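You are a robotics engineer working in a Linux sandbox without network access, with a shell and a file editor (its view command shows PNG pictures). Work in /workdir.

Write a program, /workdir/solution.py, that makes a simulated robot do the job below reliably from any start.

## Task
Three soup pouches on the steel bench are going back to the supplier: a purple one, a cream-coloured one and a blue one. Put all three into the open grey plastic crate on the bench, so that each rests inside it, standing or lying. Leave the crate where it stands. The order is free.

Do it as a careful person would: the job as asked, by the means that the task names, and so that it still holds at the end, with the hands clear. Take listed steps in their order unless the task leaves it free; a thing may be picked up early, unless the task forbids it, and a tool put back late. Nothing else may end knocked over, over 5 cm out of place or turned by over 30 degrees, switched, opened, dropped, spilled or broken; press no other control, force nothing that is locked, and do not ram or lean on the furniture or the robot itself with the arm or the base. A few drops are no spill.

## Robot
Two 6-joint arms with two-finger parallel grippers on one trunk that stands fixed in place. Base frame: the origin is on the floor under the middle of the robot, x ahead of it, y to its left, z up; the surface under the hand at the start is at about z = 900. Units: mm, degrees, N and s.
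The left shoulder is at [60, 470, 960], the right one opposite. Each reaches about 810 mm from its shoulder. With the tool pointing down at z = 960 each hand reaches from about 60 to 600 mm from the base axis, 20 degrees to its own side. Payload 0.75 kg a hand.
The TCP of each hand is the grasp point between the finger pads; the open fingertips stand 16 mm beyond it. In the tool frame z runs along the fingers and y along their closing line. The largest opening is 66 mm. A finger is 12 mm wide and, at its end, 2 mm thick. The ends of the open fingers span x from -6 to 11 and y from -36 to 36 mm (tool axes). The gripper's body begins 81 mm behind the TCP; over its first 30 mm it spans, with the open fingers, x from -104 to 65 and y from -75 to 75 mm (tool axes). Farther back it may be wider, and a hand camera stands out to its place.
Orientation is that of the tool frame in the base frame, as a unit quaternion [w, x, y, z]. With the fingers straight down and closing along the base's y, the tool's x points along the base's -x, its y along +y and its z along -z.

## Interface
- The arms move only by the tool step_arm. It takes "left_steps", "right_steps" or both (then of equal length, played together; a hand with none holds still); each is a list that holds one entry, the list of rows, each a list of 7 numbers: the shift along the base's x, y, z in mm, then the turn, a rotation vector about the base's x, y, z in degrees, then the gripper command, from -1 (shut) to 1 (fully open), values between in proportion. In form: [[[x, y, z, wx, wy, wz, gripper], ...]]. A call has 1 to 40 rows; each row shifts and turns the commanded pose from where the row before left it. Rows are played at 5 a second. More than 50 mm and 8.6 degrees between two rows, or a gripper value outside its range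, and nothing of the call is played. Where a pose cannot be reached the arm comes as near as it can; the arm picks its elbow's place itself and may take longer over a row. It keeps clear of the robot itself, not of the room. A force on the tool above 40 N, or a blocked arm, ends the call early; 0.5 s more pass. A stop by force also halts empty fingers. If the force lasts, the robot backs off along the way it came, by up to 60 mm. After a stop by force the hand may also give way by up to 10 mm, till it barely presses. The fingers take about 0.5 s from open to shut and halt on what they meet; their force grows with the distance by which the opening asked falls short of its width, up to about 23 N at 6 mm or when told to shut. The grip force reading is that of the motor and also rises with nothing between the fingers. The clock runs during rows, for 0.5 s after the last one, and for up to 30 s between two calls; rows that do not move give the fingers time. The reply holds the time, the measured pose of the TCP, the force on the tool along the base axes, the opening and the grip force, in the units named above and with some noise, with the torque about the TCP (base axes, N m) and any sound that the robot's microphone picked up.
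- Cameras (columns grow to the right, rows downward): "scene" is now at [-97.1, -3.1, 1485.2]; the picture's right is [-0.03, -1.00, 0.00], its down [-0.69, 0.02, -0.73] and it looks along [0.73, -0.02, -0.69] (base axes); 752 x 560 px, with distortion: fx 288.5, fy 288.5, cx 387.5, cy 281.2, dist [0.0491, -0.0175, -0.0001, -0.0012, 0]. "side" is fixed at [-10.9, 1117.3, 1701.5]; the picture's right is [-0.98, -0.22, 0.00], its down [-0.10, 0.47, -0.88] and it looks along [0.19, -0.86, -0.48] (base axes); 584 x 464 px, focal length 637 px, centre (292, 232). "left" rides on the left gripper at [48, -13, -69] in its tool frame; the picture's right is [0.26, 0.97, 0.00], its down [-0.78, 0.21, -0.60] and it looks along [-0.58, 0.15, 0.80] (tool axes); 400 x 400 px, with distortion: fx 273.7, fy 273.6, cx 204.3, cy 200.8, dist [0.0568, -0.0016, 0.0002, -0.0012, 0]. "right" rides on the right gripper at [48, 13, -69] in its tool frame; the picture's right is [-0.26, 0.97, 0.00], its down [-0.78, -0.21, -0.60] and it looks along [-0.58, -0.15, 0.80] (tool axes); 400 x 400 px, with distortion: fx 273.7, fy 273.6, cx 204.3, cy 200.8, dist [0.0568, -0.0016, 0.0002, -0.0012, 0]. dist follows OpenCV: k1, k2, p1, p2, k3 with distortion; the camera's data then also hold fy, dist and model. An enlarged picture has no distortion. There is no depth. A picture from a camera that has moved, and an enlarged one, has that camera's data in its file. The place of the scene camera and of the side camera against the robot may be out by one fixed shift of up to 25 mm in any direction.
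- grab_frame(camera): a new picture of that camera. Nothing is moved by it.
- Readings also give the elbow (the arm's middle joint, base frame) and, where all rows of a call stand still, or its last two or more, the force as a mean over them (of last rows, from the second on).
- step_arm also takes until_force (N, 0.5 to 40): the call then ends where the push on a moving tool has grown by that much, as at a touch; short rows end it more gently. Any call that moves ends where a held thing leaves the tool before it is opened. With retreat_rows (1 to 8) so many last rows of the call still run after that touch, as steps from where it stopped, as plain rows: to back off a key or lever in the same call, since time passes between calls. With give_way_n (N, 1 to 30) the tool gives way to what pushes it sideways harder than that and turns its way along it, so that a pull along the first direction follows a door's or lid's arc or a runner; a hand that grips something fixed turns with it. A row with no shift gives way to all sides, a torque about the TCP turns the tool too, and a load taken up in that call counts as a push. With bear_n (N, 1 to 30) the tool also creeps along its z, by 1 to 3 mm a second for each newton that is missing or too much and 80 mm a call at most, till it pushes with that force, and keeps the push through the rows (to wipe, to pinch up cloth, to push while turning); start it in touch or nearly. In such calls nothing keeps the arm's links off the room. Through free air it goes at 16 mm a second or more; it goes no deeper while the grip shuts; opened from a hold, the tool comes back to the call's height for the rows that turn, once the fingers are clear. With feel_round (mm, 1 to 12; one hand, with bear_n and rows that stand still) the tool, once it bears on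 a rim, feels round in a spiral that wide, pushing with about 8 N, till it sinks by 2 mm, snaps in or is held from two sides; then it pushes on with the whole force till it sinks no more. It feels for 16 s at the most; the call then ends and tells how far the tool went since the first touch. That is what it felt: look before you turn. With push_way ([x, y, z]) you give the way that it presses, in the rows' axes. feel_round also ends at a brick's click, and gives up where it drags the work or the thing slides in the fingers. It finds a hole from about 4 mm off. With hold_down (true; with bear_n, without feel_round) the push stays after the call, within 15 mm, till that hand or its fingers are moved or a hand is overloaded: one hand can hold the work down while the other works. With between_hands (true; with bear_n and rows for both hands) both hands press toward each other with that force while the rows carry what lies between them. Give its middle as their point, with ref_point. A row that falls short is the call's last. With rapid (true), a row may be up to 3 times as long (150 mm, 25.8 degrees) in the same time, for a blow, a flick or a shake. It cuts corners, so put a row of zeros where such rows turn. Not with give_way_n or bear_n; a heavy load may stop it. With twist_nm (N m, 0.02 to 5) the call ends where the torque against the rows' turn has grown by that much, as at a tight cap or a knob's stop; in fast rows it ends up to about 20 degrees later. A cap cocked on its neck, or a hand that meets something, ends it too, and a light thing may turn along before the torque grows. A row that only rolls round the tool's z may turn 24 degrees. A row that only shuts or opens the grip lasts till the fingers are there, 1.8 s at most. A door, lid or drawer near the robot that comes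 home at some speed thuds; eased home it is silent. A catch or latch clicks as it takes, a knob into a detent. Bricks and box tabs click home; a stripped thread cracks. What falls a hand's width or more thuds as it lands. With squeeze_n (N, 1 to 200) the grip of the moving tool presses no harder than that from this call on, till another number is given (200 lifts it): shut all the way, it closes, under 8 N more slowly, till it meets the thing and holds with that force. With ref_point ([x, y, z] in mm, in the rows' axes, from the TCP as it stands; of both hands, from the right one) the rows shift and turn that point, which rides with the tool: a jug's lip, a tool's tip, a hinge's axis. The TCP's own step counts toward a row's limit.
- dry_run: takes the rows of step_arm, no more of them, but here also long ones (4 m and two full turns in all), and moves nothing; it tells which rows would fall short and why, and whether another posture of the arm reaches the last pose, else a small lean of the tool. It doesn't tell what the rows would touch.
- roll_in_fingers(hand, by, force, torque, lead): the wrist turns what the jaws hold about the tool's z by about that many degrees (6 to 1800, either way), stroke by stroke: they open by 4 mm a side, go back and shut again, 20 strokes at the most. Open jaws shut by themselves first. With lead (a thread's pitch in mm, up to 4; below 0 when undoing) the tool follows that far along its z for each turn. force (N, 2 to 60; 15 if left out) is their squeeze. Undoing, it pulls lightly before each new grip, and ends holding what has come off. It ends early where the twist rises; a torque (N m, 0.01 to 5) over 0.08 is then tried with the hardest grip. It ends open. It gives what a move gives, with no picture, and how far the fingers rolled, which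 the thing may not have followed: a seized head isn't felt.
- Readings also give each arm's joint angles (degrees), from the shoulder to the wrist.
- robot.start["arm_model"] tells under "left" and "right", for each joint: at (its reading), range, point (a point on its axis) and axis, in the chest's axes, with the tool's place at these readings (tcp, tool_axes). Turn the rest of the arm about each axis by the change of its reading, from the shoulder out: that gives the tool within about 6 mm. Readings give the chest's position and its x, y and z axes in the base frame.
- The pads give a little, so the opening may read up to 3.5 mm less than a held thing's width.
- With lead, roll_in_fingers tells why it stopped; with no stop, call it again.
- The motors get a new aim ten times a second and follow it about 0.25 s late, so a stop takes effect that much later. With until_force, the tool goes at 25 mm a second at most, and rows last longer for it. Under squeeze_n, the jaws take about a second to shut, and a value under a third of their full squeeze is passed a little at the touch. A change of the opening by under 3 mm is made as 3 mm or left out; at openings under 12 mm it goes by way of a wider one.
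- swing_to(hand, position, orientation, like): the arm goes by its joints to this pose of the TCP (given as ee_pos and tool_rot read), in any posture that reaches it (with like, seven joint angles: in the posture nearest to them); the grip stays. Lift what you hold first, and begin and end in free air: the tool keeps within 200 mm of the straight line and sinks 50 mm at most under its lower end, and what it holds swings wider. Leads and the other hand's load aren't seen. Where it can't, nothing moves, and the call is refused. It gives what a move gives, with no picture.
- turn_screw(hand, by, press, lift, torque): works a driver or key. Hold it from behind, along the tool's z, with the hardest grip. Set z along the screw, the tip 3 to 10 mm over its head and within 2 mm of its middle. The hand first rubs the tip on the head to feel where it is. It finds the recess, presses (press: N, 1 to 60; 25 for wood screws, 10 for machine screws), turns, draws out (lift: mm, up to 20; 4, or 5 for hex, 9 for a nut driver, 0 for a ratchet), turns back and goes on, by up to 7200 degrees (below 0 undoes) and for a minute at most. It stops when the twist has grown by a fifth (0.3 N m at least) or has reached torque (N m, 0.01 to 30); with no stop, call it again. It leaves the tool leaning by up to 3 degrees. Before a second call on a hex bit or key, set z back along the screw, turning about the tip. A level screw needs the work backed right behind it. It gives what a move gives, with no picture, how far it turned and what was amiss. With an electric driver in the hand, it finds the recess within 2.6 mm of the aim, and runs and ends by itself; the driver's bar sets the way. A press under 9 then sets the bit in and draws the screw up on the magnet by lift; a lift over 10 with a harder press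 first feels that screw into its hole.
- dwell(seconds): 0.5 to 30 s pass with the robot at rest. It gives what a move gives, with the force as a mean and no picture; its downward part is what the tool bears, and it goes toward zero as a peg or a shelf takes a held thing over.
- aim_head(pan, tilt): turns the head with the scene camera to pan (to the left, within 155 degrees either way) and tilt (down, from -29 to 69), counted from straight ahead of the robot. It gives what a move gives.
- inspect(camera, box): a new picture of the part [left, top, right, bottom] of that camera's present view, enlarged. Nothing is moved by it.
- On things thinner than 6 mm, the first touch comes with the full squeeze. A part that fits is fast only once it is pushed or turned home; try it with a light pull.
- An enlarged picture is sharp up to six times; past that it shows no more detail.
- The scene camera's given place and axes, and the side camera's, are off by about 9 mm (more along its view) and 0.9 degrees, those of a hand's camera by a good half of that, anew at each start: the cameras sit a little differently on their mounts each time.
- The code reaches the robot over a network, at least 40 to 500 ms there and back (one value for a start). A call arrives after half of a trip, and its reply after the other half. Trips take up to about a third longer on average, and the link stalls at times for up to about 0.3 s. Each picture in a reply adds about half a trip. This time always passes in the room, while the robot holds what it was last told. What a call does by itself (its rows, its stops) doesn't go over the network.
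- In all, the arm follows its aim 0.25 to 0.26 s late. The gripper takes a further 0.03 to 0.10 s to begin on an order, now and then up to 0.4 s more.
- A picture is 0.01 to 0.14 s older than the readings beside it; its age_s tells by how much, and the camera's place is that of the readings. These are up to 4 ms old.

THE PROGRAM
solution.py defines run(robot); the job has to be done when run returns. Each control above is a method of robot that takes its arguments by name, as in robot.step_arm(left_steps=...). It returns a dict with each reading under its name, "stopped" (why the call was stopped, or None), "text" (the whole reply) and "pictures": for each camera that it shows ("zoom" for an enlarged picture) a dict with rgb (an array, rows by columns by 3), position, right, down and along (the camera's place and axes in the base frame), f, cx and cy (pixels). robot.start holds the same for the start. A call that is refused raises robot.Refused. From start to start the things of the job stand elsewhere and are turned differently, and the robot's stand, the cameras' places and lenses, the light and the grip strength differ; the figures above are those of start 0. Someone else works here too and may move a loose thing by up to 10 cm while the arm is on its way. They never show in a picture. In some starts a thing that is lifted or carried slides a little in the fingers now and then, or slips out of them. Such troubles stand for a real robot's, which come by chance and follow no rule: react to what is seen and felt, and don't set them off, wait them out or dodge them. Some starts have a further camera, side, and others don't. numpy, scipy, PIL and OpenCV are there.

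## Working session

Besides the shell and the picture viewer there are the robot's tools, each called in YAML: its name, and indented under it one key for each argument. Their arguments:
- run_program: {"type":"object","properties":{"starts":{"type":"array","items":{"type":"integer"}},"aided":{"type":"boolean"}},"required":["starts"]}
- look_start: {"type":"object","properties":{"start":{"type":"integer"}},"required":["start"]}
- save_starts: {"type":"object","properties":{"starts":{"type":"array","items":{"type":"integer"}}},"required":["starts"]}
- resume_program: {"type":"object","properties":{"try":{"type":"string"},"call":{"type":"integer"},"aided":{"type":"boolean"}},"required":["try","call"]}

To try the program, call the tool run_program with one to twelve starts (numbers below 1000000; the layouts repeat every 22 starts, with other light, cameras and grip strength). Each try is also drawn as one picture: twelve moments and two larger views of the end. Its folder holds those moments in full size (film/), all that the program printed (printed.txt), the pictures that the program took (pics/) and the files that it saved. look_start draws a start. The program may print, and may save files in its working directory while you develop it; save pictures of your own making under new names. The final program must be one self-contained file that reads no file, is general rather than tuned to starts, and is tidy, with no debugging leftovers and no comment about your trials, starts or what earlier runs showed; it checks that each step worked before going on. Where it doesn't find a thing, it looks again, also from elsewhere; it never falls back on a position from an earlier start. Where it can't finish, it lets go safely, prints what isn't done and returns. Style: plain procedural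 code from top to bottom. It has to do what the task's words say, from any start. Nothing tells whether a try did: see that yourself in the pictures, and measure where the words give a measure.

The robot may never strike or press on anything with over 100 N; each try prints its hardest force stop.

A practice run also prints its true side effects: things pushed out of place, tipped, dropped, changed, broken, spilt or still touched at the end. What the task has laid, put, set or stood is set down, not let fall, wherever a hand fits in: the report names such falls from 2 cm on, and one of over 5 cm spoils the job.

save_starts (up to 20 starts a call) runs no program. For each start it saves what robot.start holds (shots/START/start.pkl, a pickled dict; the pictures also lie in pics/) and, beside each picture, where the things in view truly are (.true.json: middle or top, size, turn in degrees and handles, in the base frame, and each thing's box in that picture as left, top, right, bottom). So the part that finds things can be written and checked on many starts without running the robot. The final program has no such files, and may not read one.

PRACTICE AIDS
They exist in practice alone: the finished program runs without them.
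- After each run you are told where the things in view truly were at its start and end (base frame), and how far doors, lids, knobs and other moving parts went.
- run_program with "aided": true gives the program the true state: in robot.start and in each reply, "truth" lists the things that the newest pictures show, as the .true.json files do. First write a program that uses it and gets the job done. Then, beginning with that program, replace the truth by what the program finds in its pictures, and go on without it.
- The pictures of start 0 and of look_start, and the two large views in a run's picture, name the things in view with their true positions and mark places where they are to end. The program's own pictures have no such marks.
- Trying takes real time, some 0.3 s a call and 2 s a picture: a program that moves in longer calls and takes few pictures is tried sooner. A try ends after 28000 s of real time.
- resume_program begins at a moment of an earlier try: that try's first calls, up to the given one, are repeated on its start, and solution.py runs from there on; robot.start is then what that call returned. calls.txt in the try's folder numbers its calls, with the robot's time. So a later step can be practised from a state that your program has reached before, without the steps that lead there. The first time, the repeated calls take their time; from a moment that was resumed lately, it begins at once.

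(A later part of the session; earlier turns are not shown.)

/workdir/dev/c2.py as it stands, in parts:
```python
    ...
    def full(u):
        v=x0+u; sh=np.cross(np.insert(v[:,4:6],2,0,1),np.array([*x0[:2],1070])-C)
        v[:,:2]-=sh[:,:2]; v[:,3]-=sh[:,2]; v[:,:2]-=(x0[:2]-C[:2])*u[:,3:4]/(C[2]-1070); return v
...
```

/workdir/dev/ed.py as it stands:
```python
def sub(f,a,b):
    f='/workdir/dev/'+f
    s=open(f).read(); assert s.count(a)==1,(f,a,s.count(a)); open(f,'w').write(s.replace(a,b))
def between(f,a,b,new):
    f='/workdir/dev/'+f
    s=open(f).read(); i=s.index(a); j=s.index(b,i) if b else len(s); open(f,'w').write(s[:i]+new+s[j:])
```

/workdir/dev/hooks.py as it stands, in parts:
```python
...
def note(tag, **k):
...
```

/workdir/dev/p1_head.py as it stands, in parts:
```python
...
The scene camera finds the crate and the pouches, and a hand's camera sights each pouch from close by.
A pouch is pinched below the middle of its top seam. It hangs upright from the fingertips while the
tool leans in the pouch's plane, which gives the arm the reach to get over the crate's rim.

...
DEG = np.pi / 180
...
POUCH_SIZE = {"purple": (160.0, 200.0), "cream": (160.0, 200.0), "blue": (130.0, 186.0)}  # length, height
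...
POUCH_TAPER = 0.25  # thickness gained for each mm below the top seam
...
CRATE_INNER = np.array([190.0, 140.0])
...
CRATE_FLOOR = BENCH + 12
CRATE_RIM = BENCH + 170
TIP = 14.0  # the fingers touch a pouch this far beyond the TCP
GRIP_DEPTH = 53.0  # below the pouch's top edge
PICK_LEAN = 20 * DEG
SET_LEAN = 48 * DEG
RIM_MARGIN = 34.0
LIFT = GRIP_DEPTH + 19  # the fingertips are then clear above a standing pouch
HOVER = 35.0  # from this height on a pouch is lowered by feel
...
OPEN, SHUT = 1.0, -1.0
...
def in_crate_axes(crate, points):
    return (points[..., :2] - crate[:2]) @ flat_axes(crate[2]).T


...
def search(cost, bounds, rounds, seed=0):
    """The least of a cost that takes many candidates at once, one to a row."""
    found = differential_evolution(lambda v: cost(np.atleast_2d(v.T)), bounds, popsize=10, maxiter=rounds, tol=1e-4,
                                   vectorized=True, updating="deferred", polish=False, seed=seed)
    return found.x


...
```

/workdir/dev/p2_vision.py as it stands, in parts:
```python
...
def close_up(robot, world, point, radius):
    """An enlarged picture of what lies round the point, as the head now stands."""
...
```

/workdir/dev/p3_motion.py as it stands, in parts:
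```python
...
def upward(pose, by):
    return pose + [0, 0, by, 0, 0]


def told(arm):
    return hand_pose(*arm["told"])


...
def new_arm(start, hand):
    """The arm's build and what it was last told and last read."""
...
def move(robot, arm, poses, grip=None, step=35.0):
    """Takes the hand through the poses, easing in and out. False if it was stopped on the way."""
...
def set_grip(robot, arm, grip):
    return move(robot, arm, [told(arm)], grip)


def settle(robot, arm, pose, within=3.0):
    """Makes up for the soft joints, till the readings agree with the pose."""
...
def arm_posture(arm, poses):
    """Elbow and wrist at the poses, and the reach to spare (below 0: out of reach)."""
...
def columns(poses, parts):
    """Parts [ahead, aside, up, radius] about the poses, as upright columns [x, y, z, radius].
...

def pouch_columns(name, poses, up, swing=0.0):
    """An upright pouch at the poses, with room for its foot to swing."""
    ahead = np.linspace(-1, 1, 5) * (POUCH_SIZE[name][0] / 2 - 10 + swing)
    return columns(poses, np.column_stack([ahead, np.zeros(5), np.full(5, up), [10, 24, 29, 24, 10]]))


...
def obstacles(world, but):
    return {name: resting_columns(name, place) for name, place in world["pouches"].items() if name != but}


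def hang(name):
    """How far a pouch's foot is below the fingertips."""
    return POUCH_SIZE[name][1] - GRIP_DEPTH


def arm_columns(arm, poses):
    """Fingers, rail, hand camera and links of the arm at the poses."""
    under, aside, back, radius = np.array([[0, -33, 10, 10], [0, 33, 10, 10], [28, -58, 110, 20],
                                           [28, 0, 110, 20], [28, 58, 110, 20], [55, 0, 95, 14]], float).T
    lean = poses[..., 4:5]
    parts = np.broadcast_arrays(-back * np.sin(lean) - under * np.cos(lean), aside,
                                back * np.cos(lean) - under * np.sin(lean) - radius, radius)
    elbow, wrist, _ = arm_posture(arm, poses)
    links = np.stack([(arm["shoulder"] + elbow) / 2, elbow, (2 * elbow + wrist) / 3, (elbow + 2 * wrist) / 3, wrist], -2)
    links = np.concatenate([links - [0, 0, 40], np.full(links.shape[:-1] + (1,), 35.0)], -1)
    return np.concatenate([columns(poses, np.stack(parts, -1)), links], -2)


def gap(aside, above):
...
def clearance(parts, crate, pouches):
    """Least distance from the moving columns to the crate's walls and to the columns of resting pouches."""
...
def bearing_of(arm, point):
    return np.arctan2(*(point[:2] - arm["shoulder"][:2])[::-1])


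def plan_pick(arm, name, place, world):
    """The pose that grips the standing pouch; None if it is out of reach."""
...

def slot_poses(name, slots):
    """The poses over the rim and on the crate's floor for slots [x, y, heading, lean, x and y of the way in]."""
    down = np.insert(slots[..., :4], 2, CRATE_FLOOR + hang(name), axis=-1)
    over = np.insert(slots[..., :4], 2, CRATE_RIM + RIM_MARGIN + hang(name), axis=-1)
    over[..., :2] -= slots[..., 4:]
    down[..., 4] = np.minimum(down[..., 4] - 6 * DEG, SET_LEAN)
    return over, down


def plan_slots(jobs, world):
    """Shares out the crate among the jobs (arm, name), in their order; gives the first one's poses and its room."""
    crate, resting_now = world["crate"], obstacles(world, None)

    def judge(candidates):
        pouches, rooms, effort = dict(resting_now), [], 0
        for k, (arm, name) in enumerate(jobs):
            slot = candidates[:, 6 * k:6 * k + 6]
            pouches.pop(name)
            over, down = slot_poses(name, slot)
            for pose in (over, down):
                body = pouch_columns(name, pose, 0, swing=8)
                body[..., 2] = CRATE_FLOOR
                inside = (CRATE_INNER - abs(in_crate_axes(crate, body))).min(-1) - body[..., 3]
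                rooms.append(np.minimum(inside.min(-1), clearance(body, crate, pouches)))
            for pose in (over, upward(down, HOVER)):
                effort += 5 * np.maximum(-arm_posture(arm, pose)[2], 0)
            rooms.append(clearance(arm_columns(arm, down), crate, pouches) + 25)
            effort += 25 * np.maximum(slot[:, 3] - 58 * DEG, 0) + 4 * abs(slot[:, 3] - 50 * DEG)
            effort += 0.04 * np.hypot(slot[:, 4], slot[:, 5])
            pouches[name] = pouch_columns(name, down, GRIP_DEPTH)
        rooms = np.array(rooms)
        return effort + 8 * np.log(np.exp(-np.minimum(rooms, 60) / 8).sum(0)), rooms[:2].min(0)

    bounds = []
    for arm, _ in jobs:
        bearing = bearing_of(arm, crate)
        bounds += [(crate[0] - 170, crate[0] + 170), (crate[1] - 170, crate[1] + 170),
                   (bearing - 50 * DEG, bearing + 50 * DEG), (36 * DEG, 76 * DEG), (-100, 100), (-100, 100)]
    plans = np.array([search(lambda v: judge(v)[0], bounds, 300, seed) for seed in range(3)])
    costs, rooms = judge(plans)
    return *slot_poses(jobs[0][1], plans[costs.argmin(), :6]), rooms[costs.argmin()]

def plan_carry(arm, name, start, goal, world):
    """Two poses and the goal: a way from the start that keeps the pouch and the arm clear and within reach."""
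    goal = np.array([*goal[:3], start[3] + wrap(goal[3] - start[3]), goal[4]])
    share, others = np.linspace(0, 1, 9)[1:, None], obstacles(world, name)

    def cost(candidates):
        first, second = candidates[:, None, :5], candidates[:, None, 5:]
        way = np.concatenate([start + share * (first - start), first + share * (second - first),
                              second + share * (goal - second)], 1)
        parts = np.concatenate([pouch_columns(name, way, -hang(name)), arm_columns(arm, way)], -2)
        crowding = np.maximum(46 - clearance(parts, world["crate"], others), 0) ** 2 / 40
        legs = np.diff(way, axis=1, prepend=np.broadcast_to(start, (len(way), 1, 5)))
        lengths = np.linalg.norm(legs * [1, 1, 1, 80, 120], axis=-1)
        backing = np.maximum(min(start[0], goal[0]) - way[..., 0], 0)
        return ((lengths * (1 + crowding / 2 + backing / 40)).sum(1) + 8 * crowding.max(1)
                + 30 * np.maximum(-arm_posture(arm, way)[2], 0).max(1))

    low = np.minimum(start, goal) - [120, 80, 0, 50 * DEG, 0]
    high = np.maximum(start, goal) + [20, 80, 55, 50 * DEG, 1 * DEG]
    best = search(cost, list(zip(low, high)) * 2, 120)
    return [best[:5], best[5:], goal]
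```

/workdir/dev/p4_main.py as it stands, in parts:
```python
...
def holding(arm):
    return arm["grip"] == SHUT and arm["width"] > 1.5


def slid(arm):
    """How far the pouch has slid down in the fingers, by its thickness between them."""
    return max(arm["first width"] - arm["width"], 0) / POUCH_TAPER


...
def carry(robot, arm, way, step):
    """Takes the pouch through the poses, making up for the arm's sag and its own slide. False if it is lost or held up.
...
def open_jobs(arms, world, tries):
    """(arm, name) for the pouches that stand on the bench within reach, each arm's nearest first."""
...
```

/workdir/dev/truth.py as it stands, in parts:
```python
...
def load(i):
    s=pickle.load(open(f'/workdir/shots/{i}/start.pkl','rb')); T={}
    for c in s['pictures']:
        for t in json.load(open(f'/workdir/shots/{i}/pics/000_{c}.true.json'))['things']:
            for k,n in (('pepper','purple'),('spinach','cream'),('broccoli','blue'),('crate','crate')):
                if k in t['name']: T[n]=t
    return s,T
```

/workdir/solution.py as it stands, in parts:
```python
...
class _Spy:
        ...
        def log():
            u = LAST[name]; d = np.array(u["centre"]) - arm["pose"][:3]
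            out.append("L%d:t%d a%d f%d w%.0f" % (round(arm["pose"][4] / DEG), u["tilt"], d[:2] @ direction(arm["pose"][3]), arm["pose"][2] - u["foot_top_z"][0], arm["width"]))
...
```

```bash
cd /workdir/dev && cat p4_main.py && cat hooks.py && cat build.sh && cat t_plan.py
```

```text
# ---------------------------------------------------------------- the steps of the job

def holding(arm):
    return arm["grip"] == SHUT and arm["width"] > 1.5


def slid(arm):
    """How far the pouch has slid down in the fingers, by its thickness between them."""
    return max(arm["first width"] - arm["width"], 0) / POUCH_TAPER


def park(robot, arm):
    """Takes the open hand up and aside, out of the scene camera's way."""
    side = np.sign(arm["shoulder"][1])
    for _ in range(3):
        up = told(arm)
        up[2], up[4] = max(up[2], BENCH + 290), max(up[4], 15 * DEG)
        aside = np.array([*(arm["shoulder"][:2] + [170, 130 * side]), BENCH + 320, side * 35 * DEG, 20 * DEG])
        if move(robot, arm, [up, aside], step=45):
            return


def first_look(robot):
    """What is known of the world once the crate has been found; None if it isn't."""
    for pan, tilt in ((0, HEAD_TILT), (20, HEAD_TILT + 8), (-20, HEAD_TILT - 8)):
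        robot.aim_head(pan=pan, tilt=tilt)
        world = calibrate_scene_camera(robot.grab_frame(camera="scene")["pictures"]["scene"])
        if world:
            return {**world, "pan": pan, "tilt": tilt, "last seen": {}, "set down": set(),
                    "doubts": dict.fromkeys(POUCH_SIZE, 0)}
    return None


def take_view(robot, world, pan):
    """Takes a new picture with the scene camera, its head turned by the pan."""
    if (pan, HEAD_TILT) != (world["pan"], world["tilt"]):
        robot.aim_head(pan=pan, tilt=HEAD_TILT)
        world.update(pan=pan, tilt=HEAD_TILT)
    world["picture"] = corrected(robot.grab_frame(camera="scene")["pictures"]["scene"], world["mount"])


def in_crate(world, name):
    return name in world["pouches"] and over_crate(world["crate"], pouch_middle(name, world["pouches"][name]))


def locate_pouch(robot, world, name, last):
    """The pouch's place in the present view, tried first where it last was; None if it isn't seen."""
    fits = [] if last is None else [check_pouch(robot, world, name, last)]
    if not fits or fits[0][1] < 0.7:
        guess = search_pouch(world, name, last)
        fits += [] if guess is None else [check_pouch(robot, world, name, guess)]
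    if name in world["set down"]:  # partly hidden by the crate's wall: only a much better fit elsewhere counts
        return best_of([fits[0], *[(place, score - 0.2) for place, score in fits[1:]]])[0]
    return best_of(fits)[0] if fits and best_of(fits)[1] > 0.5 else None


def track_crate(world):
    """How far the crate has gone, by the newest picture; None if it isn't seen. What stands in it goes along."""
    last, crate = world["crate"], find_crate(world["picture"], world["crate"])
    if crate is None:
        return None
    turn = wrap(crate[2] - last[2], np.pi)
    for place in {**world["last seen"], **world["pouches"]}.values():
        if over_crate(last, place):
            place[:2] = crate[:2] + in_crate_axes(last, place) @ flat_axes(last[2] + turn)
            place[3] += turn
    world["crate"] = crate
    return np.linalg.norm(crate[:2] - last[:2]) + 200 * abs(turn)


def crate_stayed(robot, world):
    take_view(robot, world, 0)
    return (track_crate(world) or 0) < 12


def survey(robot, world):
    """Finds the crate and the pouches anew, turning the head for what is missing. False without the crate."""
    world["last seen"].update(world["pouches"])
    crate_seen, world["pouches"] = False, {}
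    for pan in (0, 25, -25):
        take_view(robot, world, pan)
        note("survey", pic=world["picture"])  # DEV
        crate_seen = crate_seen or track_crate(world) is not None
        for name in [name for name in POUCH_SIZE if crate_seen and name not in world["pouches"]]:
            place = locate_pouch(robot, world, name, world["last seen"].get(name))
            if place is not None:
                world["pouches"][name] = place
        if len(world["pouches"]) == len(POUCH_SIZE):
            break
    note("world", world=world)  # DEV
    return crate_seen


def sight_pouch(robot, world, arm, name):
    """The pouch's place as the hand's camera sees it; None if it isn't where the scene camera saw it.

    The difference between the two also tells how far the scene camera is out, which is then made up for.
    """
    place = world["pouches"][name]
    for look in plan_looks(arm, name, place, plan_pick(arm, name, place, world), world):
        if not move(robot, arm, [look], OPEN, step=45):
            return None
        picture = robot.grab_frame(camera=arm["hand"])["pictures"][arm["hand"]]
        change, score = fit_pouch_by_hand(picture, name, place, arm["pose"][:3], [14, 14, 6, 4 * DEG, 3 * DEG, 3 * DEG])
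        note("look", name=name, arm=arm, pic=picture, guess=place, change=change, score=score)  # DEV
        if score > 0.55:
            world["mount"]["sightings"] += 1
            shift = change[:2] / (world["mount"]["sightings"] + 0.5)
            sighted = place + change * [1, 1, 0, 1, 0, 0]
            for known in (world["mount"]["shift"], world["crate"], *world["pouches"].values()):
                known[:2] += shift
            return sighted
    return None


def pouch_stayed(robot, world, name):
    """False if the pouch's outline is gone from its place, or fits clearly better somewhere near it."""
    last = world["pouches"][name]
    picture = close_up(robot, world, pouch_middle(name, last), 170)
    score = outline_scorer(picture, name, last)
    there = fit_resting_pouch(score, world["crate"], last, 6, 4 * DEG)[1]
    nearby = fit_resting_pouch(score, world["crate"], last, 60, 25 * DEG)[1]
    note("pre", name=name, pic=picture, guess=last, score=there, nearby=nearby)  # DEV
    return there > max(0.3, nearby - 0.12)


def grip_pouch(robot, world, arm, name, pick):
    """Lowers the fingers over the seam and shuts them, if nothing was moved meanwhile. True if they hold it well."""
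    above = upward(pick, LIFT)
    if not (move(robot, arm, [above]) and settle(robot, arm, above)):
        return False
    if not crate_stayed(robot, world):
        return False
    if world["doubts"][name] < 2 and not pouch_stayed(robot, world, name):  # the arm may only be hiding it
        world["doubts"][name] += 1
        return False
    if not (move(robot, arm, [told(arm) + pick - above], step=20) and settle(robot, arm, pick, within=5)):
        return False
    set_grip(robot, arm, SHUT)
    arm["first width"] = arm["width"]
    note("shut", name=name, arm=arm)  # DEV
    return 9 < arm["width"] < 28


def lift_pouch(robot, arm):
    """Raises the pouch gently and straight up, feeling whether it stays put in the fingers."""
    for _ in range(3):
        rose = move(robot, arm, [upward(told(arm), (LIFT + 6) / 3)], step=4)
        note("lift", arm=arm)  # DEV
        if not (rose and holding(arm)) or slid(arm) > 8:
            return False
    return True


def carry(robot, arm, way, step):
    """Takes the pouch through the poses, making up for the arm's sag and its own slide. False if it is lost or held up.

    After a stop the rest is tried with more lean, which bends the arm. The poses passed are kept as the way back.
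    """
    poses = spaced([arm["trail"][-1], *way], step)
    for extra in (0, 4 * DEG, 8 * DEG):
        if not holding(arm):
            break
        goals = [within_reach(arm, upward(pose, slid(arm))) + [0, 0, SAG, 0, extra] for pose in poses]
        free = move(robot, arm, goals, step=step)
        note("way", arm=arm, goal=goals[-1])  # DEV
        passed = len(poses) if free else np.linalg.norm(poses[:, :3] - arm["pose"][:3], axis=1).argmin()
        arm["trail"] += list(poses[:passed])
        if free:
            return holding(arm) and arm["pose"][2] < goals[-1][2] + 20
        poses = poses[passed:]
    return False


def carry_back(robot, arm, keep):
    """Takes the pouch back the way it came, till only so many poses of that way are left."""
    carry(robot, arm, arm["trail"][keep - 1:][::-1], 28)
    del arm["trail"][keep:]


def lower_till_borne(robot, arm, floor):
    """Lowers the hand in short steps till it follows no more, at about the height given or on something higher."""
    halts = -1  # the joints' friction may swallow the first step
    for _ in range(50):
        before = arm["pose"][2]
        free = move(robot, arm, [upward(told(arm), -8)], step=12)
        halts = halts + 1 if before - arm["pose"][2] < 3 or not free else 0
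        above = arm["pose"][2] - slid(arm) - floor
        note("step", arm=arm, went=before - arm["pose"][2], floor=floor + slid(arm))  # DEV
        if not holding(arm) or halts >= (1 if above < 15 else 3) or above < -25:
            return


def let_go(robot, arm):
    """Eases the push, opens the fingers by a little and then further, and draws them up off the pouch."""
    if holding(arm):
        move(robot, arm, [upward(told(arm), 5)])
    if arm["grip"] == SHUT:
        set_grip(robot, arm, min((arm["width"] + 10) / 33 - 1, OPEN))
        set_grip(robot, arm, max(arm["grip"], 0.3))
    up = upward(told(arm), LIFT + 25)
    up[:2] -= 35 * np.sin(up[4]) * direction(up[3])
    up[2] = min(up[2], max(told(arm)[2], BENCH + 280))
    up = within_reach(arm, up)
    move(robot, arm, [up], step=20)
    move(robot, arm, [up], OPEN)


def set_in_crate(robot, world, arm, name, over, down):
    """Sees where the pouch really hangs, and lowers it into its slot. True once the crate bears it."""
    tips = arm["pose"][:3]
    place = np.array([*tips[:2], tips[2] - hang(name) - slid(arm), arm["pose"][3], 0, 0])
    picture = close_up(robot, world, place[:3] + [0, 0, 100], 170)
    change, score = fit_pouch_by_hand(picture, name, place, tips, [9, 9, 7, 3 * DEG, 9 * DEG, 2 * DEG])
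    note("held", name=name, arm=arm, pic=picture, guess=place, change=change, score=score)  # DEV
    error = np.append(change[:3], [0, 0]) if score > 0.4 else np.zeros(5)
    over, down = over - error * [1, 1, 0, 0, 0], down - error
    entry = over + (down - over) * [0.3, 0.3, 0.35, 0, 0.35]
    if not carry(robot, arm, [over, entry, upward(down, HOVER)], 26):
        return False
    lower_till_borne(robot, arm, down[2])
    note("touch", name=name, arm=arm)  # DEV
    if not holding(arm) or arm["pose"][2] > down[2] + slid(arm) + POUCH_THICKNESS + 10:
        return False
    world["pouches"][name] = np.array([*(arm["pose"][:2] + error[:2]), CRATE_FLOOR, down[3], 0, 0])
    world["set down"].add(name)
    return True


def transfer(robot, world, jobs):
    """One try at the first job. It ends with the pouch borne by the crate or the bench, or out of the fingers."""
    arm, name = jobs[0]
    place = sight_pouch(robot, world, arm, name)
    pick = None if place is None else plan_pick(arm, name, place, world)
    if pick is None:
        return
    lifted = upward(pick, LIFT)
    over, down, room = plan_slots(jobs, world)
    way = plan_carry(arm, name, lifted, over, world)
    note("plan", name=name, pick=pick, over=over, down=down, room=room)  # DEV
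    if not grip_pouch(robot, world, arm, name, pick):
        return
    if lift_pouch(robot, arm):
        arm["trail"] = [lifted]
        for _ in range(3):
            if not carry(robot, arm, way, 38):
                break
            way_over = len(arm["trail"])
            if not crate_stayed(robot, world):
                over, down, room = plan_slots(jobs, world)
                way = plan_carry(arm, name, arm["trail"][-1], over, world)
            elif set_in_crate(robot, world, arm, name, over, down):
                return
            else:
                carry_back(robot, arm, way_over)
                way = [over]
        carry_back(robot, arm, 1)
    if holding(arm):
        lower_till_borne(robot, arm, pick[2])


def open_jobs(arms, world, tries):
    """(arm, name) for the pouches that stand on the bench within reach, each arm's nearest first."""
    jobs = []
    for name, place in world["pouches"].items():
        arm = min(arms, key=lambda arm: np.linalg.norm(place[:2] - arm["shoulder"][:2]))
        if not (in_crate(world, name) or is_lying(place) or tries[name] >= 9 or plan_pick(arm, name, place, world) is None):
            jobs.append((arm["hand"], np.linalg.norm(place[:2] - arm["shoulder"][:2]), arm, name))
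    return [job[2:] for job in sorted(jobs, key=lambda job: job[:2])]


def run(robot):
    arms = [new_arm(robot.start, hand) for hand in ("left", "right")]
    for arm in arms:
        park(robot, arm)
    world = first_look(robot)
    tries = dict.fromkeys(POUCH_SIZE, 0)
    while world and survey(robot, world):
        jobs = open_jobs(arms, world, tries)
        if not jobs:
            left = [name for name in POUCH_SIZE if not in_crate(world, name)]
            print("Not done, as not in the crate: " + ", ".join(left) if left else "All three pouches are in the crate.")
            return
        arm, name = jobs[0]
        tries[name] += 1
        transfer(robot, world, jobs)
        let_go(robot, arm)
        note("gone", name=name, arm=arm)  # DEV
        park(robot, arm)
    print("Not done: the crate can't be found.")


# ---- dev hooks
import pickle, copy
LOG = []; LAST = {}; ST = {"t": 0, "F": 0, "name": None}
KEYS = (("pepper", "purple"), ("spinach", "cream"), ("broccoli", "blue"), ("crate", "crate"))
def _upd(reply):
    ST["t"] = reply.get("time", ST["t"])
    for t in reply.get("truth") or []:
        for k, n in KEYS:
            if k in t["name"]: LAST[n] = t
class _Spy:
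    def __init__(s, r): s.r = r; s.start = r.start; s.Refused = r.Refused; _upd(r.start)
    def __getattr__(s, k):
        def call(**kw):
            reply = getattr(s.r, k)(**kw); _upd(reply); return reply
        return call
def _f(p, n=3): return '(' + ' '.join('%d' % round(v) for v in [*p[:n], *np.degrees(p[n:])]) + ')'
def _err(name, place):
    if name not in LAST: return ""
    t = LAST[name]; return " err" + _f([*(pouch_middle(name, place) - t["centre"]), wrap(place[3] - t["yaw"] * DEG, np.pi)]) + " tilt%d" % t["tilt"]
def _rel(arm):
    p = arm["pose"]; s = "%s w%.1f F%.0f" % (_f(p), arm["width"], ST["F"])
    if ST["name"] in LAST:
        t = LAST[ST["name"]]; d = np.array(t["centre"]) - p[:3]; a = flat_axes(p[3]) @ d[:2]
        s += " | ahead %.0f aside %.0f down %.0f dyaw %.0f tilt %d foot %d" % (*a, -d[2], wrap(t["yaw"] - p[3] / DEG, 180), t["tilt"], t["foot_top_z"][0])
    return s
TR = []
def _out(s, loud=False):
    TR.append(s)
    if loud: print(s)
def note(tag, **k):
    if tag == "move":
        ST["F"] = np.linalg.norm(k["reply"][k["arm"]["hand"] + "_force"])
        if k["reply"]["stopped"]: _out("      STOP " + k["reply"]["stopped"][:75] + " " + _rel(k["arm"]), True)
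        return
    if tag in ("look", "plan"): ST["name"] = k["name"]
    e = {kk: copy.deepcopy(v) for kk, v in k.items() if kk not in ("world",)}
    if "world" in k: e["world"] = copy.deepcopy({a: b for a, b in k["world"].items() if a != "picture"})
    LOG.append({**e, "tag": tag, "truth": dict(LAST), "t": ST["t"]})
    s = "t%-4.0f %-7s %s " % (ST["t"], tag, k.get("name", ""))
    if "score" in k: s += "s%.2f " % k["score"]
    if tag in ("survey", "over"): return
    if tag == "crate" and "crate" in LAST: s += "err" + _f([*(k["crate"][:2] - LAST["crate"]["centre"][:2]), wrap(k["crate"][3] - LAST["crate"]["yaw"] * DEG, np.pi)], 2)
    elif tag == "crate": s += _f(k["crate"][:4])
    if tag == "check": s += _f(k["place"][[0, 1, 2, 3, 5]]) + _err(k["name"], k["place"])
    if tag == "world": s += " ".join(n + _f(p[[0, 1, 2, 3, 5]]) for n, p in k["world"]["pouches"].items()) + " shift" + _f(k["world"]["mount"]["shift"])
    if tag == "look": s += _f(k["arm"]["pose"]) + " change" + _f(k["change"]) + _err(k["name"], k["guess"] + k["change"] * [1, 1, 1, 1, 0, 0])
    elif tag == "held": s += "change" + _f(k["change"]) + " " + _rel(k["arm"])
    elif tag == "plan": s += _f(k["pick"]) + _f(k["over"]) + _f(k["down"]) + " room %.0f" % k["room"]
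    elif tag == "pre": s += "nearby %.2f" % k["nearby"]
    elif tag == "step": s += "went %.1f above %.0f" % (k["went"], k["arm"]["pose"][2] - k["floor"]) + (" foot %d" % LAST[ST["name"]]["foot_top_z"][0] if ST["name"] in LAST else "")
    elif "arm" in k: s += _rel(k["arm"])
    if "goal" in k: s += " off" + _f(k["arm"]["pose"] - k["goal"] + [0, 0, 0, 0, 0], 3)[:-1].rsplit(" ", 2)[0] + ")"
    _out(s)
_run = run
def run(robot):
    try: _run(_Spy(robot))
    finally: pickle.dump(LOG, open("log.pkl", "wb")); open("trace.txt", "w").write("\n".join(TR) + "\n"); print("looks", sum(e["tag"] == "look" for e in LOG), "plans", sum(e["tag"] == "plan" for e in LOG), "helds", sum(e["tag"] == "held" for e in LOG))
#!/bin/bash
cd /workdir
if [ "$1" = final ]; then cat dev/p1_head.py dev/p2_vision.py dev/p3_motion.py dev/p4_main.py | grep -v '# DEV$' | cat -s > /tmp/s.py; python3 - <<'P'
import re
s=''.join(open(f'/workdir/dev/{n}.py').read() for n in('p1_head','p2_vision','p3_motion','p4_main'))
s=''.join(l for l in s.splitlines(True) if not l.rstrip().endswith('# DEV'))
s=re.sub(r'\n{2,}(# -----)',r'\n\n\n\1',s); s=re.sub(r'\n{4,}','\n\n\n',s)
open('/workdir/solution.py','w').write(s)
P
else cat dev/p1_head.py dev/p2_vision.py dev/p3_motion.py dev/p4_main.py dev/hooks.py > solution.py; fi
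python3 -c "import ast;ast.parse(open('/workdir/solution.py').read())" && (python3 -m pyflakes solution.py 2>/dev/null; wc -l solution.py)
import sys; sys.path.insert(0,'dev'); sys.path.insert(0,'.')
from solution import *
from solution import _f
from truth import load
import time
for i in map(int,sys.argv[1:]):
    s,T=load(i); arms=[new_arm(s,h) for h in('left','right')]
    w={'crate':np.array([*T['crate']['centre'][:2],T['crate']['yaw']*DEG]),'pouches':{n:np.array([*T[n]['centre'][:2],900,T[n]['yaw']*DEG,0,0]) for n in POUCH_SIZE}}
    out=[]; t0=time.time()
    while True:
        jobs=open_jobs(arms,w,dict.fromkeys(POUCH_SIZE,0))
        if not jobs: break
        arm,n=jobs[0]; pick=plan_pick(arm,n,w['pouches'][n],w); L=plan_looks(arm,n,w['pouches'][n],pick,w)
        over,down,room=plan_slots(jobs,w); way=plan_carry(arm,n,upward(pick,LIFT),over,w)
        W=np.concatenate([np.linspace(a,b,12) for a,b in zip([upward(pick,LIFT)]+way[:2],way)])
        c=clearance(np.concatenate([pouch_columns(n,W,-hang(n)),arm_columns(arm,W)],-2),w['crate'],obstacles(w,n)).min()
        out.append('%s look %s pickL%d overL%d room %.0f way %.0f'%(n[0],[(round(wrap(l[3]-pick[3])/DEG),round(l[4]/DEG),round(arm_posture(arm,l)[2])) for l in L],pick[4]/DEG+.5,over[4]/DEG,room,c))
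        w['pouches'][n]=np.array([*down[:2],912,down[3],0,0])
    print(i,' | '.join(out),'%.0fs'%(time.time()-t0),flush=True)
```

```bash
cd /workdir/dev && mkdir -p bak/d53 && cp p1_head.py p2_vision.py p3_motion.py p4_main.py bak/d53/ && cat > /tmp/e.py <<'E'
from ed import *
sub('p1_head.py','''A pouch is pinched below the middle of its top seam. It hangs upright from the fingertips while the
tool leans in the pouch's plane, which gives the arm the reach to get over the crate's rim.''','''A pouch is pinched well below the middle of its top seam and hangs from the fingertips. The tool
leans in the pouch's plane, which gives the arm the reach to get over the crate's rim.''')
sub('p1_head.py','''GRIP_DEPTH = 53.0  # below the pouch's top edge
PICK_LEAN = 20 * DEG
SET_LEAN = 48 * DEG
''','''BODY = 101.0  # from there back to the gripper's body
GRIP_DEPTH = 68.0  # below the pouch's top edge
PICK_LEAN = 15 * DEG
SET_LEAN = 35 * DEG
''')
sub('p3_motion.py','''def pouch_columns(name, poses, up, swing=0.0):
    """An upright pouch at the poses, with room for its foot to swing."""
    ahead = np.linspace(-1, 1, 5) * (POUCH_SIZE[name][0] / 2 - 10 + swing)
    return columns(poses, np.column_stack([ahead, np.zeros(5), np.full(5, up), [10, 24, 29, 24, 10]]))
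''','''def pouch_columns(name, poses, up, tilt=0.0):
    """A pouch's foot or top at that height above the poses, swung forward about them by the tilt."""
    ahead = np.linspace(-1, 1, 5) * (POUCH_SIZE[name][0] / 2 - 10)
    parts = ahead * np.cos(tilt) - up * np.sin(tilt), 0, ahead * np.sin(tilt) + up * np.cos(tilt), [10, 24, 29, 24, 10]
    return columns(poses, np.stack(np.broadcast_arrays(*parts), -1))
''')
sub('p3_motion.py','''    return POUCH_SIZE[name][1] - GRIP_DEPTH

''','''    return POUCH_SIZE[name][1] - GRIP_DEPTH


def swing(name, lean):
    """The angle by which a held pouch's foot swings out, as the leaning gripper's body pushes on its near corner."""
    half = POUCH_SIZE[name][0] / 2
    corner = np.hypot(half, GRIP_DEPTH)
    return np.maximum(lean - np.arctan2(half, GRIP_DEPTH) + np.arccos(min(BODY / corner, 1)), 0) * (corner > BODY)


def held_columns(name, poses):
    """A pouch that hangs from the poses, both upright and swung out."""
    tilts = 0, swing(name, poses[..., 4:5])
    return np.concatenate([pouch_columns(name, poses, -hang(name), tilt) for tilt in tilts], -2)

''')
between('p3_motion.py','def slot_poses(','def plan_carry(','''def slot_poses(name, slots):
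    """The poses over the rim and on the crate's floor for slots [x, y, heading, lean] + the same over the rim."""
    down = np.insert(slots[..., :4], 2, CRATE_FLOOR + hang(name), axis=-1)
    over = down + np.insert(slots[..., 4:], [2, 2], 0, axis=-1)
    over[..., 2] += CRATE_RIM + RIM_MARGIN - held_columns(name, over)[..., 2].min(-1)
    return over, down


def plan_slots(jobs, world):
    """Shares out the crate among the jobs (arm, name), in their order; gives the first one's poses and its room."""
    crate, resting_now = world["crate"], obstacles(world, None)

    def judge(candidates):
        pouches, rooms, effort = dict(resting_now), [], 0
        for (arm, name), slots in zip(jobs, np.split(candidates, len(jobs), axis=1)):
            pouches.pop(name)
            over, down = slot_poses(name, slots)
            for pose in (over, down):
                body = pouch_columns(name, pose, CRATE_FLOOR - pose[:, 2:3])
                inside = (CRATE_INNER - abs(in_crate_axes(crate, body))).min(-1) - body[..., 3]
                rooms.append(np.minimum(inside.min(-1), clearance(body, crate, pouches)))
            way_in = np.linspace(over, upward(down, HOVER), 4)[1:]
            swung = pouch_columns(name, way_in, -hang(name), swing(name, way_in[..., 4:5]))
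            rooms.append(clearance(swung, crate, pouches).min(0))
            rooms.append(clearance(arm_columns(arm, down), crate, pouches) + 25)
            for pose in (over, upward(down, HOVER)):
                effort += 5 * np.maximum(-arm_posture(arm, pose)[2], 0)
            effort += 25 * np.maximum(over[:, 4] - 58 * DEG, 0) + 4 * abs(over[:, 4] - 50 * DEG)
            effort += 4 * abs(down[:, 4] - SET_LEAN) + 50 * swing(name, down[:, 4])
            effort += 0.04 * np.linalg.norm((over - down)[:, :2], axis=1)
            pouches[name] = pouch_columns(name, down, GRIP_DEPTH)
        rooms = np.array(rooms)
        return effort + 8 * np.log(np.exp(-np.minimum(rooms, 60) / 8).sum(0)), rooms[:3].min(0)

    bounds = []
    for arm, _ in jobs:
        bearing = bearing_of(arm, crate)
        bounds += [(crate[0] - 170, crate[0] + 170), (crate[1] - 170, crate[1] + 170),
                   (bearing - 50 * DEG, bearing + 50 * DEG), (25 * DEG, 50 * DEG), (-100, 100), (-100, 100), (0, 42 * DEG)]
    plans = np.array([search(lambda v: judge(v)[0], bounds, 300, seed) for seed in range(3)])
    costs, rooms = judge(plans)
    return *slot_poses(jobs[0][1], plans[costs.argmin(), :7]), rooms[costs.argmin()]


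''')
sub('p3_motion.py','''np.concatenate([pouch_columns(name, way, -hang(name)), arm_columns(arm, way)], -2)''','''np.concatenate([held_columns(name, way), arm_columns(arm, way)], -2)''')
E
cat ed.py; PYTHONPATH=. python3 /tmp/e.py; grep -n "def plan_carry" -B3 -A3 p3_motion.py
cat > t_plan.py <<'E'
import sys; sys.path.insert(0,'dev'); sys.path.insert(0,'.')
from solution import *
from solution import _f
from truth import load
import time
for i in map(int,sys.argv[1:]):
    s,T=load(i); arms=[new_arm(s,h) for h in('left','right')]
    w={'crate':np.array([*T['crate']['centre'][:2],T['crate']['yaw']*DEG]),'pouches':{n:np.array([*T[n]['centre'][:2],900,T[n]['yaw']*DEG,0,0]) for n in POUCH_SIZE}}
    out=[]; t0=time.time()
    while True:
        jobs=open_jobs(arms,w,dict.fromkeys(POUCH_SIZE,0))
        if not jobs: break
        arm,n=jobs[0]; pick=plan_pick(arm,n,w['pouches'][n],w)
        over,down,room=plan_slots(jobs,w); way=plan_carry(arm,n,upward(pick,LIFT),over,w)
        W=np.concatenate([np.linspace(a,b,12) for a,b in zip([upward(pick,LIFT)]+way[:2],way)])
        c=clearance(np.concatenate([held_columns(n,W),arm_columns(arm,W)],-2),w['crate'],obstacles(w,n)).min()
        out.append('%s L%d/%d/%d sp%.0f/%.0f room %.0f way %.0f'%(n[0],pick[4]/DEG+.5,over[4]/DEG,down[4]/DEG,arm_posture(arm,over)[2],arm_posture(arm,upward(down,HOVER))[2],room,c))
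        w['pouches'][n]=np.array([*down[:2],912,down[3],0,0])
    print(i,' | '.join(out),'%.0fs'%(time.time()-t0),flush=True)
E
cd /workdir; dev/build.sh; export OMP_NUM_THREADS=1; (python3 dev/t_plan.py 0 1 2 3 4 5 6 7 8 9 10 > /tmp/a.txt &  python3 dev/t_plan.py 11 12 13 14 15 16 17 18 19 20 21 > /tmp/b.txt; wait); cat /tmp/a.txt /tmp/b.txt
```

```text
def sub(f,a,b):
    f='/workdir/dev/'+f
    s=open(f).read(); assert s.count(a)==1,(f,a,s.count(a)); open(f,'w').write(s.replace(a,b))
def between(f,a,b,new):
    f='/workdir/dev/'+f
    s=open(f).read(); i=s.index(a); j=s.index(b,i) if b else len(s); open(f,'w').write(s[:i]+new+s[j:])
281-    return *slot_poses(jobs[0][1], plans[costs.argmin(), :7]), rooms[costs.argmin()]
282-
283-
284:def plan_carry(arm, name, start, goal, world):
285-    """Two poses and the goal: a way from the start that keeps the pouch and the arm clear and within reach."""
286-    goal = np.array([*goal[:3], start[3] + wrap(goal[3] - start[3]), goal[4]])
287-    share, others = np.linspace(0, 1, 9)[1:, None], obstacles(world, name)
1009 solution.py
0 b L15/58/33 sp0/0 room 48 way 44 | p L15/57/33 sp0/26 room 48 way 44 | c L15/49/25 sp0/43 room 46 way 45 47s
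1 b L15/58/38 sp0/0 room 47 way 45 | p L15/63/33 sp0/3 room 47 way 45 | c L15/40/30 sp15/103 room 60 way 45 44s
2 b L15/57/34 sp3/0 room 54 way 32 | p L15/57/33 sp0/30 room 47 way 45 | c L15/52/25 sp0/21 room 56 way 45 41s
3 p L15/65/34 sp4/0 room 24 way 37 | b L15/67/47 sp0/2 room 35 way 37 | c L15/57/29 sp0/0 room 45 way 45 42s
4 b L15/64/44 sp-0/1 room 36 way 45 | p L20/71/45 sp0/-0 room 32 way 39 | c L15/37/29 sp16/111 room 60 way 45 38s
5 b L15/58/35 sp1/4 room 46 way 44 | p L15/59/33 sp0/15 room 45 way 45 | c L15/55/26 sp0/0 room 42 way 45 42s
6 b L15/57/39 sp2/6 room 32 way 44 | p L15/65/34 sp0/0 room 24 way 34 | c L15/59/35 sp-0/0 room 45 way 45 43s
7 p L15/56/32 sp0/22 room 48 way 45 | b L15/58/35 sp0/0 room 48 way 41 | c L15/56/25 sp0/4 room 47 way 45 44s
8 b L15/58/36 sp0/1 room 39 way 45 | p L15/61/33 sp0/10 room 34 way 42 | c L25/63/37 sp-0/0 room 46 way 45 46s
9 b L15/58/38 sp3/3 room 37 way 44 | p L15/64/34 sp0/0 room 36 way 43 | c L15/49/30 sp0/55 room 45 way 45 44s
10 b L15/57/32 sp0/2 room 55 way 44 | p L15/55/33 sp0/38 room 48 way 45 | c L15/43/25 sp0/62 room 58 way 45 43s
11 p L15/64/34 sp0/1 room 21 way 44 | b L15/64/47 sp0/33 room 22 way 23 | c L15/50/33 sp0/59 room 33 way 33 48s
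12 b L15/57/32 sp0/0 room 58 way 40 | p L15/54/31 sp0/37 room 50 way 44 | c L15/49/25 sp0/34 room 57 way 45 46s
13 b L15/57/39 sp0/1 room 37 way 34 | p L15/65/35 sp0/0 room 31 way 26 | c L15/47/25 sp0/43 room 55 way 45 41s
14 b L15/65/40 sp2/6 room 42 way 44 | p L15/65/35 sp0/0 room 41 way 44 | c L15/50/33 sp0/46 room 43 way 45 42s
15 b L15/60/33 sp0/1 room 47 way 44 | p L15/59/33 sp0/15 room 46 way 44 | c L15/57/26 sp0/0 room 41 way 43 42s
16 b L15/55/28 sp0/3 room 58 way 44 | p L15/49/26 sp6/43 room 51 way 41 | c L15/36/30 sp4/108 room 60 way 36 38s
17 b L0/62/38 sp1/3 room 34 way 44 | p L15/64/34 sp0/0 room 32 way 42 | c L15/60/36 sp0/0 room 44 way 45 44s
18 b L15/60/35 sp0/1 room 46 way 44 | p L15/61/33 sp0/5 room 47 way 37 | c L15/44/25 sp0/55 room 44 way 45 44s
19 b L15/58/37 sp1/3 room 53 way 44 | p L40/57/33 sp0/24 room 46 way 44 | c L15/64/33 sp0/0 room 45 way 45 45s
20 p L15/59/32 sp1/2 room 39 way 44 | b L15/57/35 sp1/0 room 42 way 45 | c L15/59/29 sp0/0 room 43 way 44 46s
21 p L15/56/32 sp3/32 room 48 way 45 | b L15/58/34 sp0/7 room 53 way 45 | c L15/50/27 sp0/42 room 50 way 25 42s
```

```bash
cd /workdir/dev && grep -n "held_columns\|def swing" p3_motion.py && cat > /tmp/e.py <<'E'
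from ed import *
sub('p3_motion.py','''def held_columns(name, poses):''','''def shortfall(name, lean):
    """How much less deep a standing pouch is gripped, so that the gripper's body stays off its near corner."""
    return max(GRIP_DEPTH - (BODY - 6 - POUCH_SIZE[name][0] / 2 * np.sin(lean)) / np.cos(lean), 0)


def held_columns(name, poses):''')
sub('p3_motion.py','''    """The poses over the rim and on the crate's floor for slots [x, y, heading, lean] + the same over the rim."""''',
'''    """The poses over the rim and on the floor for slots [x, y, heading, lean; what x, y and lean are more over the rim]."""''')
sub('p3_motion.py','''gives the first one's poses and its room."""''','''gives the first one's poses."""''')
sub('p3_motion.py','''        rooms = np.array(rooms)
        return effort + 8 * np.log(np.exp(-np.minimum(rooms, 60) / 8).sum(0)), rooms[:3].min(0)
''','''        return effort + 8 * np.log(np.exp(-np.minimum(rooms, 60) / 8).sum(0))
''')
sub('p3_motion.py','''    plans = np.array([search(lambda v: judge(v)[0], bounds, 300, seed) for seed in range(3)])
    costs, rooms = judge(plans)
    return *slot_poses(jobs[0][1], plans[costs.argmin(), :7]), rooms[costs.argmin()]
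''','''    plans = np.array([search(cost, bounds, 300, seed) for seed in range(3)])
    return slot_poses(jobs[0][1], plans[cost(plans).argmin(), :7])
''')
sub('p3_motion.py','    def judge(candidates):','    def cost(candidates):')
sub('p4_main.py','''    """How far the pouch has slid down in the fingers, by its thickness between them."""
    return max(arm["first width"] - arm["width"], 0) / POUCH_TAPER''','''    """How much lower the pouch hangs than in a full grip, by its thickness between the fingers."""
    return max(arm["full width"] - arm["width"], 0) / POUCH_TAPER''')
between('p4_main.py','''    if not (move(robot, arm, [told(arm) + pick - above], step=20)''','def carry(','''    grip = upward(pick, shortfall(name, pick[4]))
    if not (move(robot, arm, [told(arm) + grip - above], step=20) and settle(robot, arm, grip, within=5)):
        return False
    set_grip(robot, arm, SHUT)
    arm["full width"] = arm["width"] + POUCH_TAPER * shortfall(name, pick[4])
    note("shut", name=name, arm=arm)  # DEV
    return 11 < arm["width"] < 32


def lift_pouch(robot, arm):
    """Raises the pouch gently and straight up. True if it has stayed put in the fingers."""
    before = slid(arm)
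    rose = move(robot, arm, [upward(told(arm), LIFT + 6)], step=4)
    note("lift", arm=arm)  # DEV
    return rose and holding(arm) and slid(arm) < before + 14


''')
sub('p4_main.py','''arm["pose"][3], 0, 0])
    picture = close_up(robot, world, place[:3] + [0, 0, 100], 170)''','''arm["pose"][3], -swing(name, over[4]), 0])
    picture = close_up(robot, world, place[:3] + [0, 0, 100], 180)''')
sub('p4_main.py','''    entry = over + (down - over) * [0.3, 0.3, 0.35, 0, 0.35]
    if not carry(robot, arm, [over, entry, upward(down, HOVER)], 26):''','''    if not carry(robot, arm, [over, upward(down, HOVER)], 26):''')
sub('p4_main.py','''    over, down, room = plan_slots(jobs, world)
    way = plan_carry(arm, name, lifted, over, world)
    note("plan", name=name, pick=pick, over=over, down=down, room=room)  # DEV''','''    over, down = plan_slots(jobs, world)
    way = plan_carry(arm, name, lifted, over, world)
    note("plan", name=name, pick=pick, over=over, down=down)  # DEV''')
sub('p4_main.py','''                over, down, room = plan_slots(jobs, world)''','''                over, down = plan_slots(jobs, world)''')
sub('hooks.py',''' + " room %.0f" % k["room"]''','')
E
PYTHONPATH=. python3 /tmp/e.py && sed -i 's/over,down,room=plan_slots(jobs,w)/over,down=plan_slots(jobs,w); room=0/' t_plan.py && cd /workdir && dev/build.sh
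```

```text
161:def swing(name, lean):
168:def held_columns(name, poses):
244:    over[..., 2] += CRATE_RIM + RIM_MARGIN - held_columns(name, over)[..., 2].min(-1)
293:        parts = np.concatenate([held_columns(name, way), arm_columns(arm, way)], -2)
1010 solution.py
```

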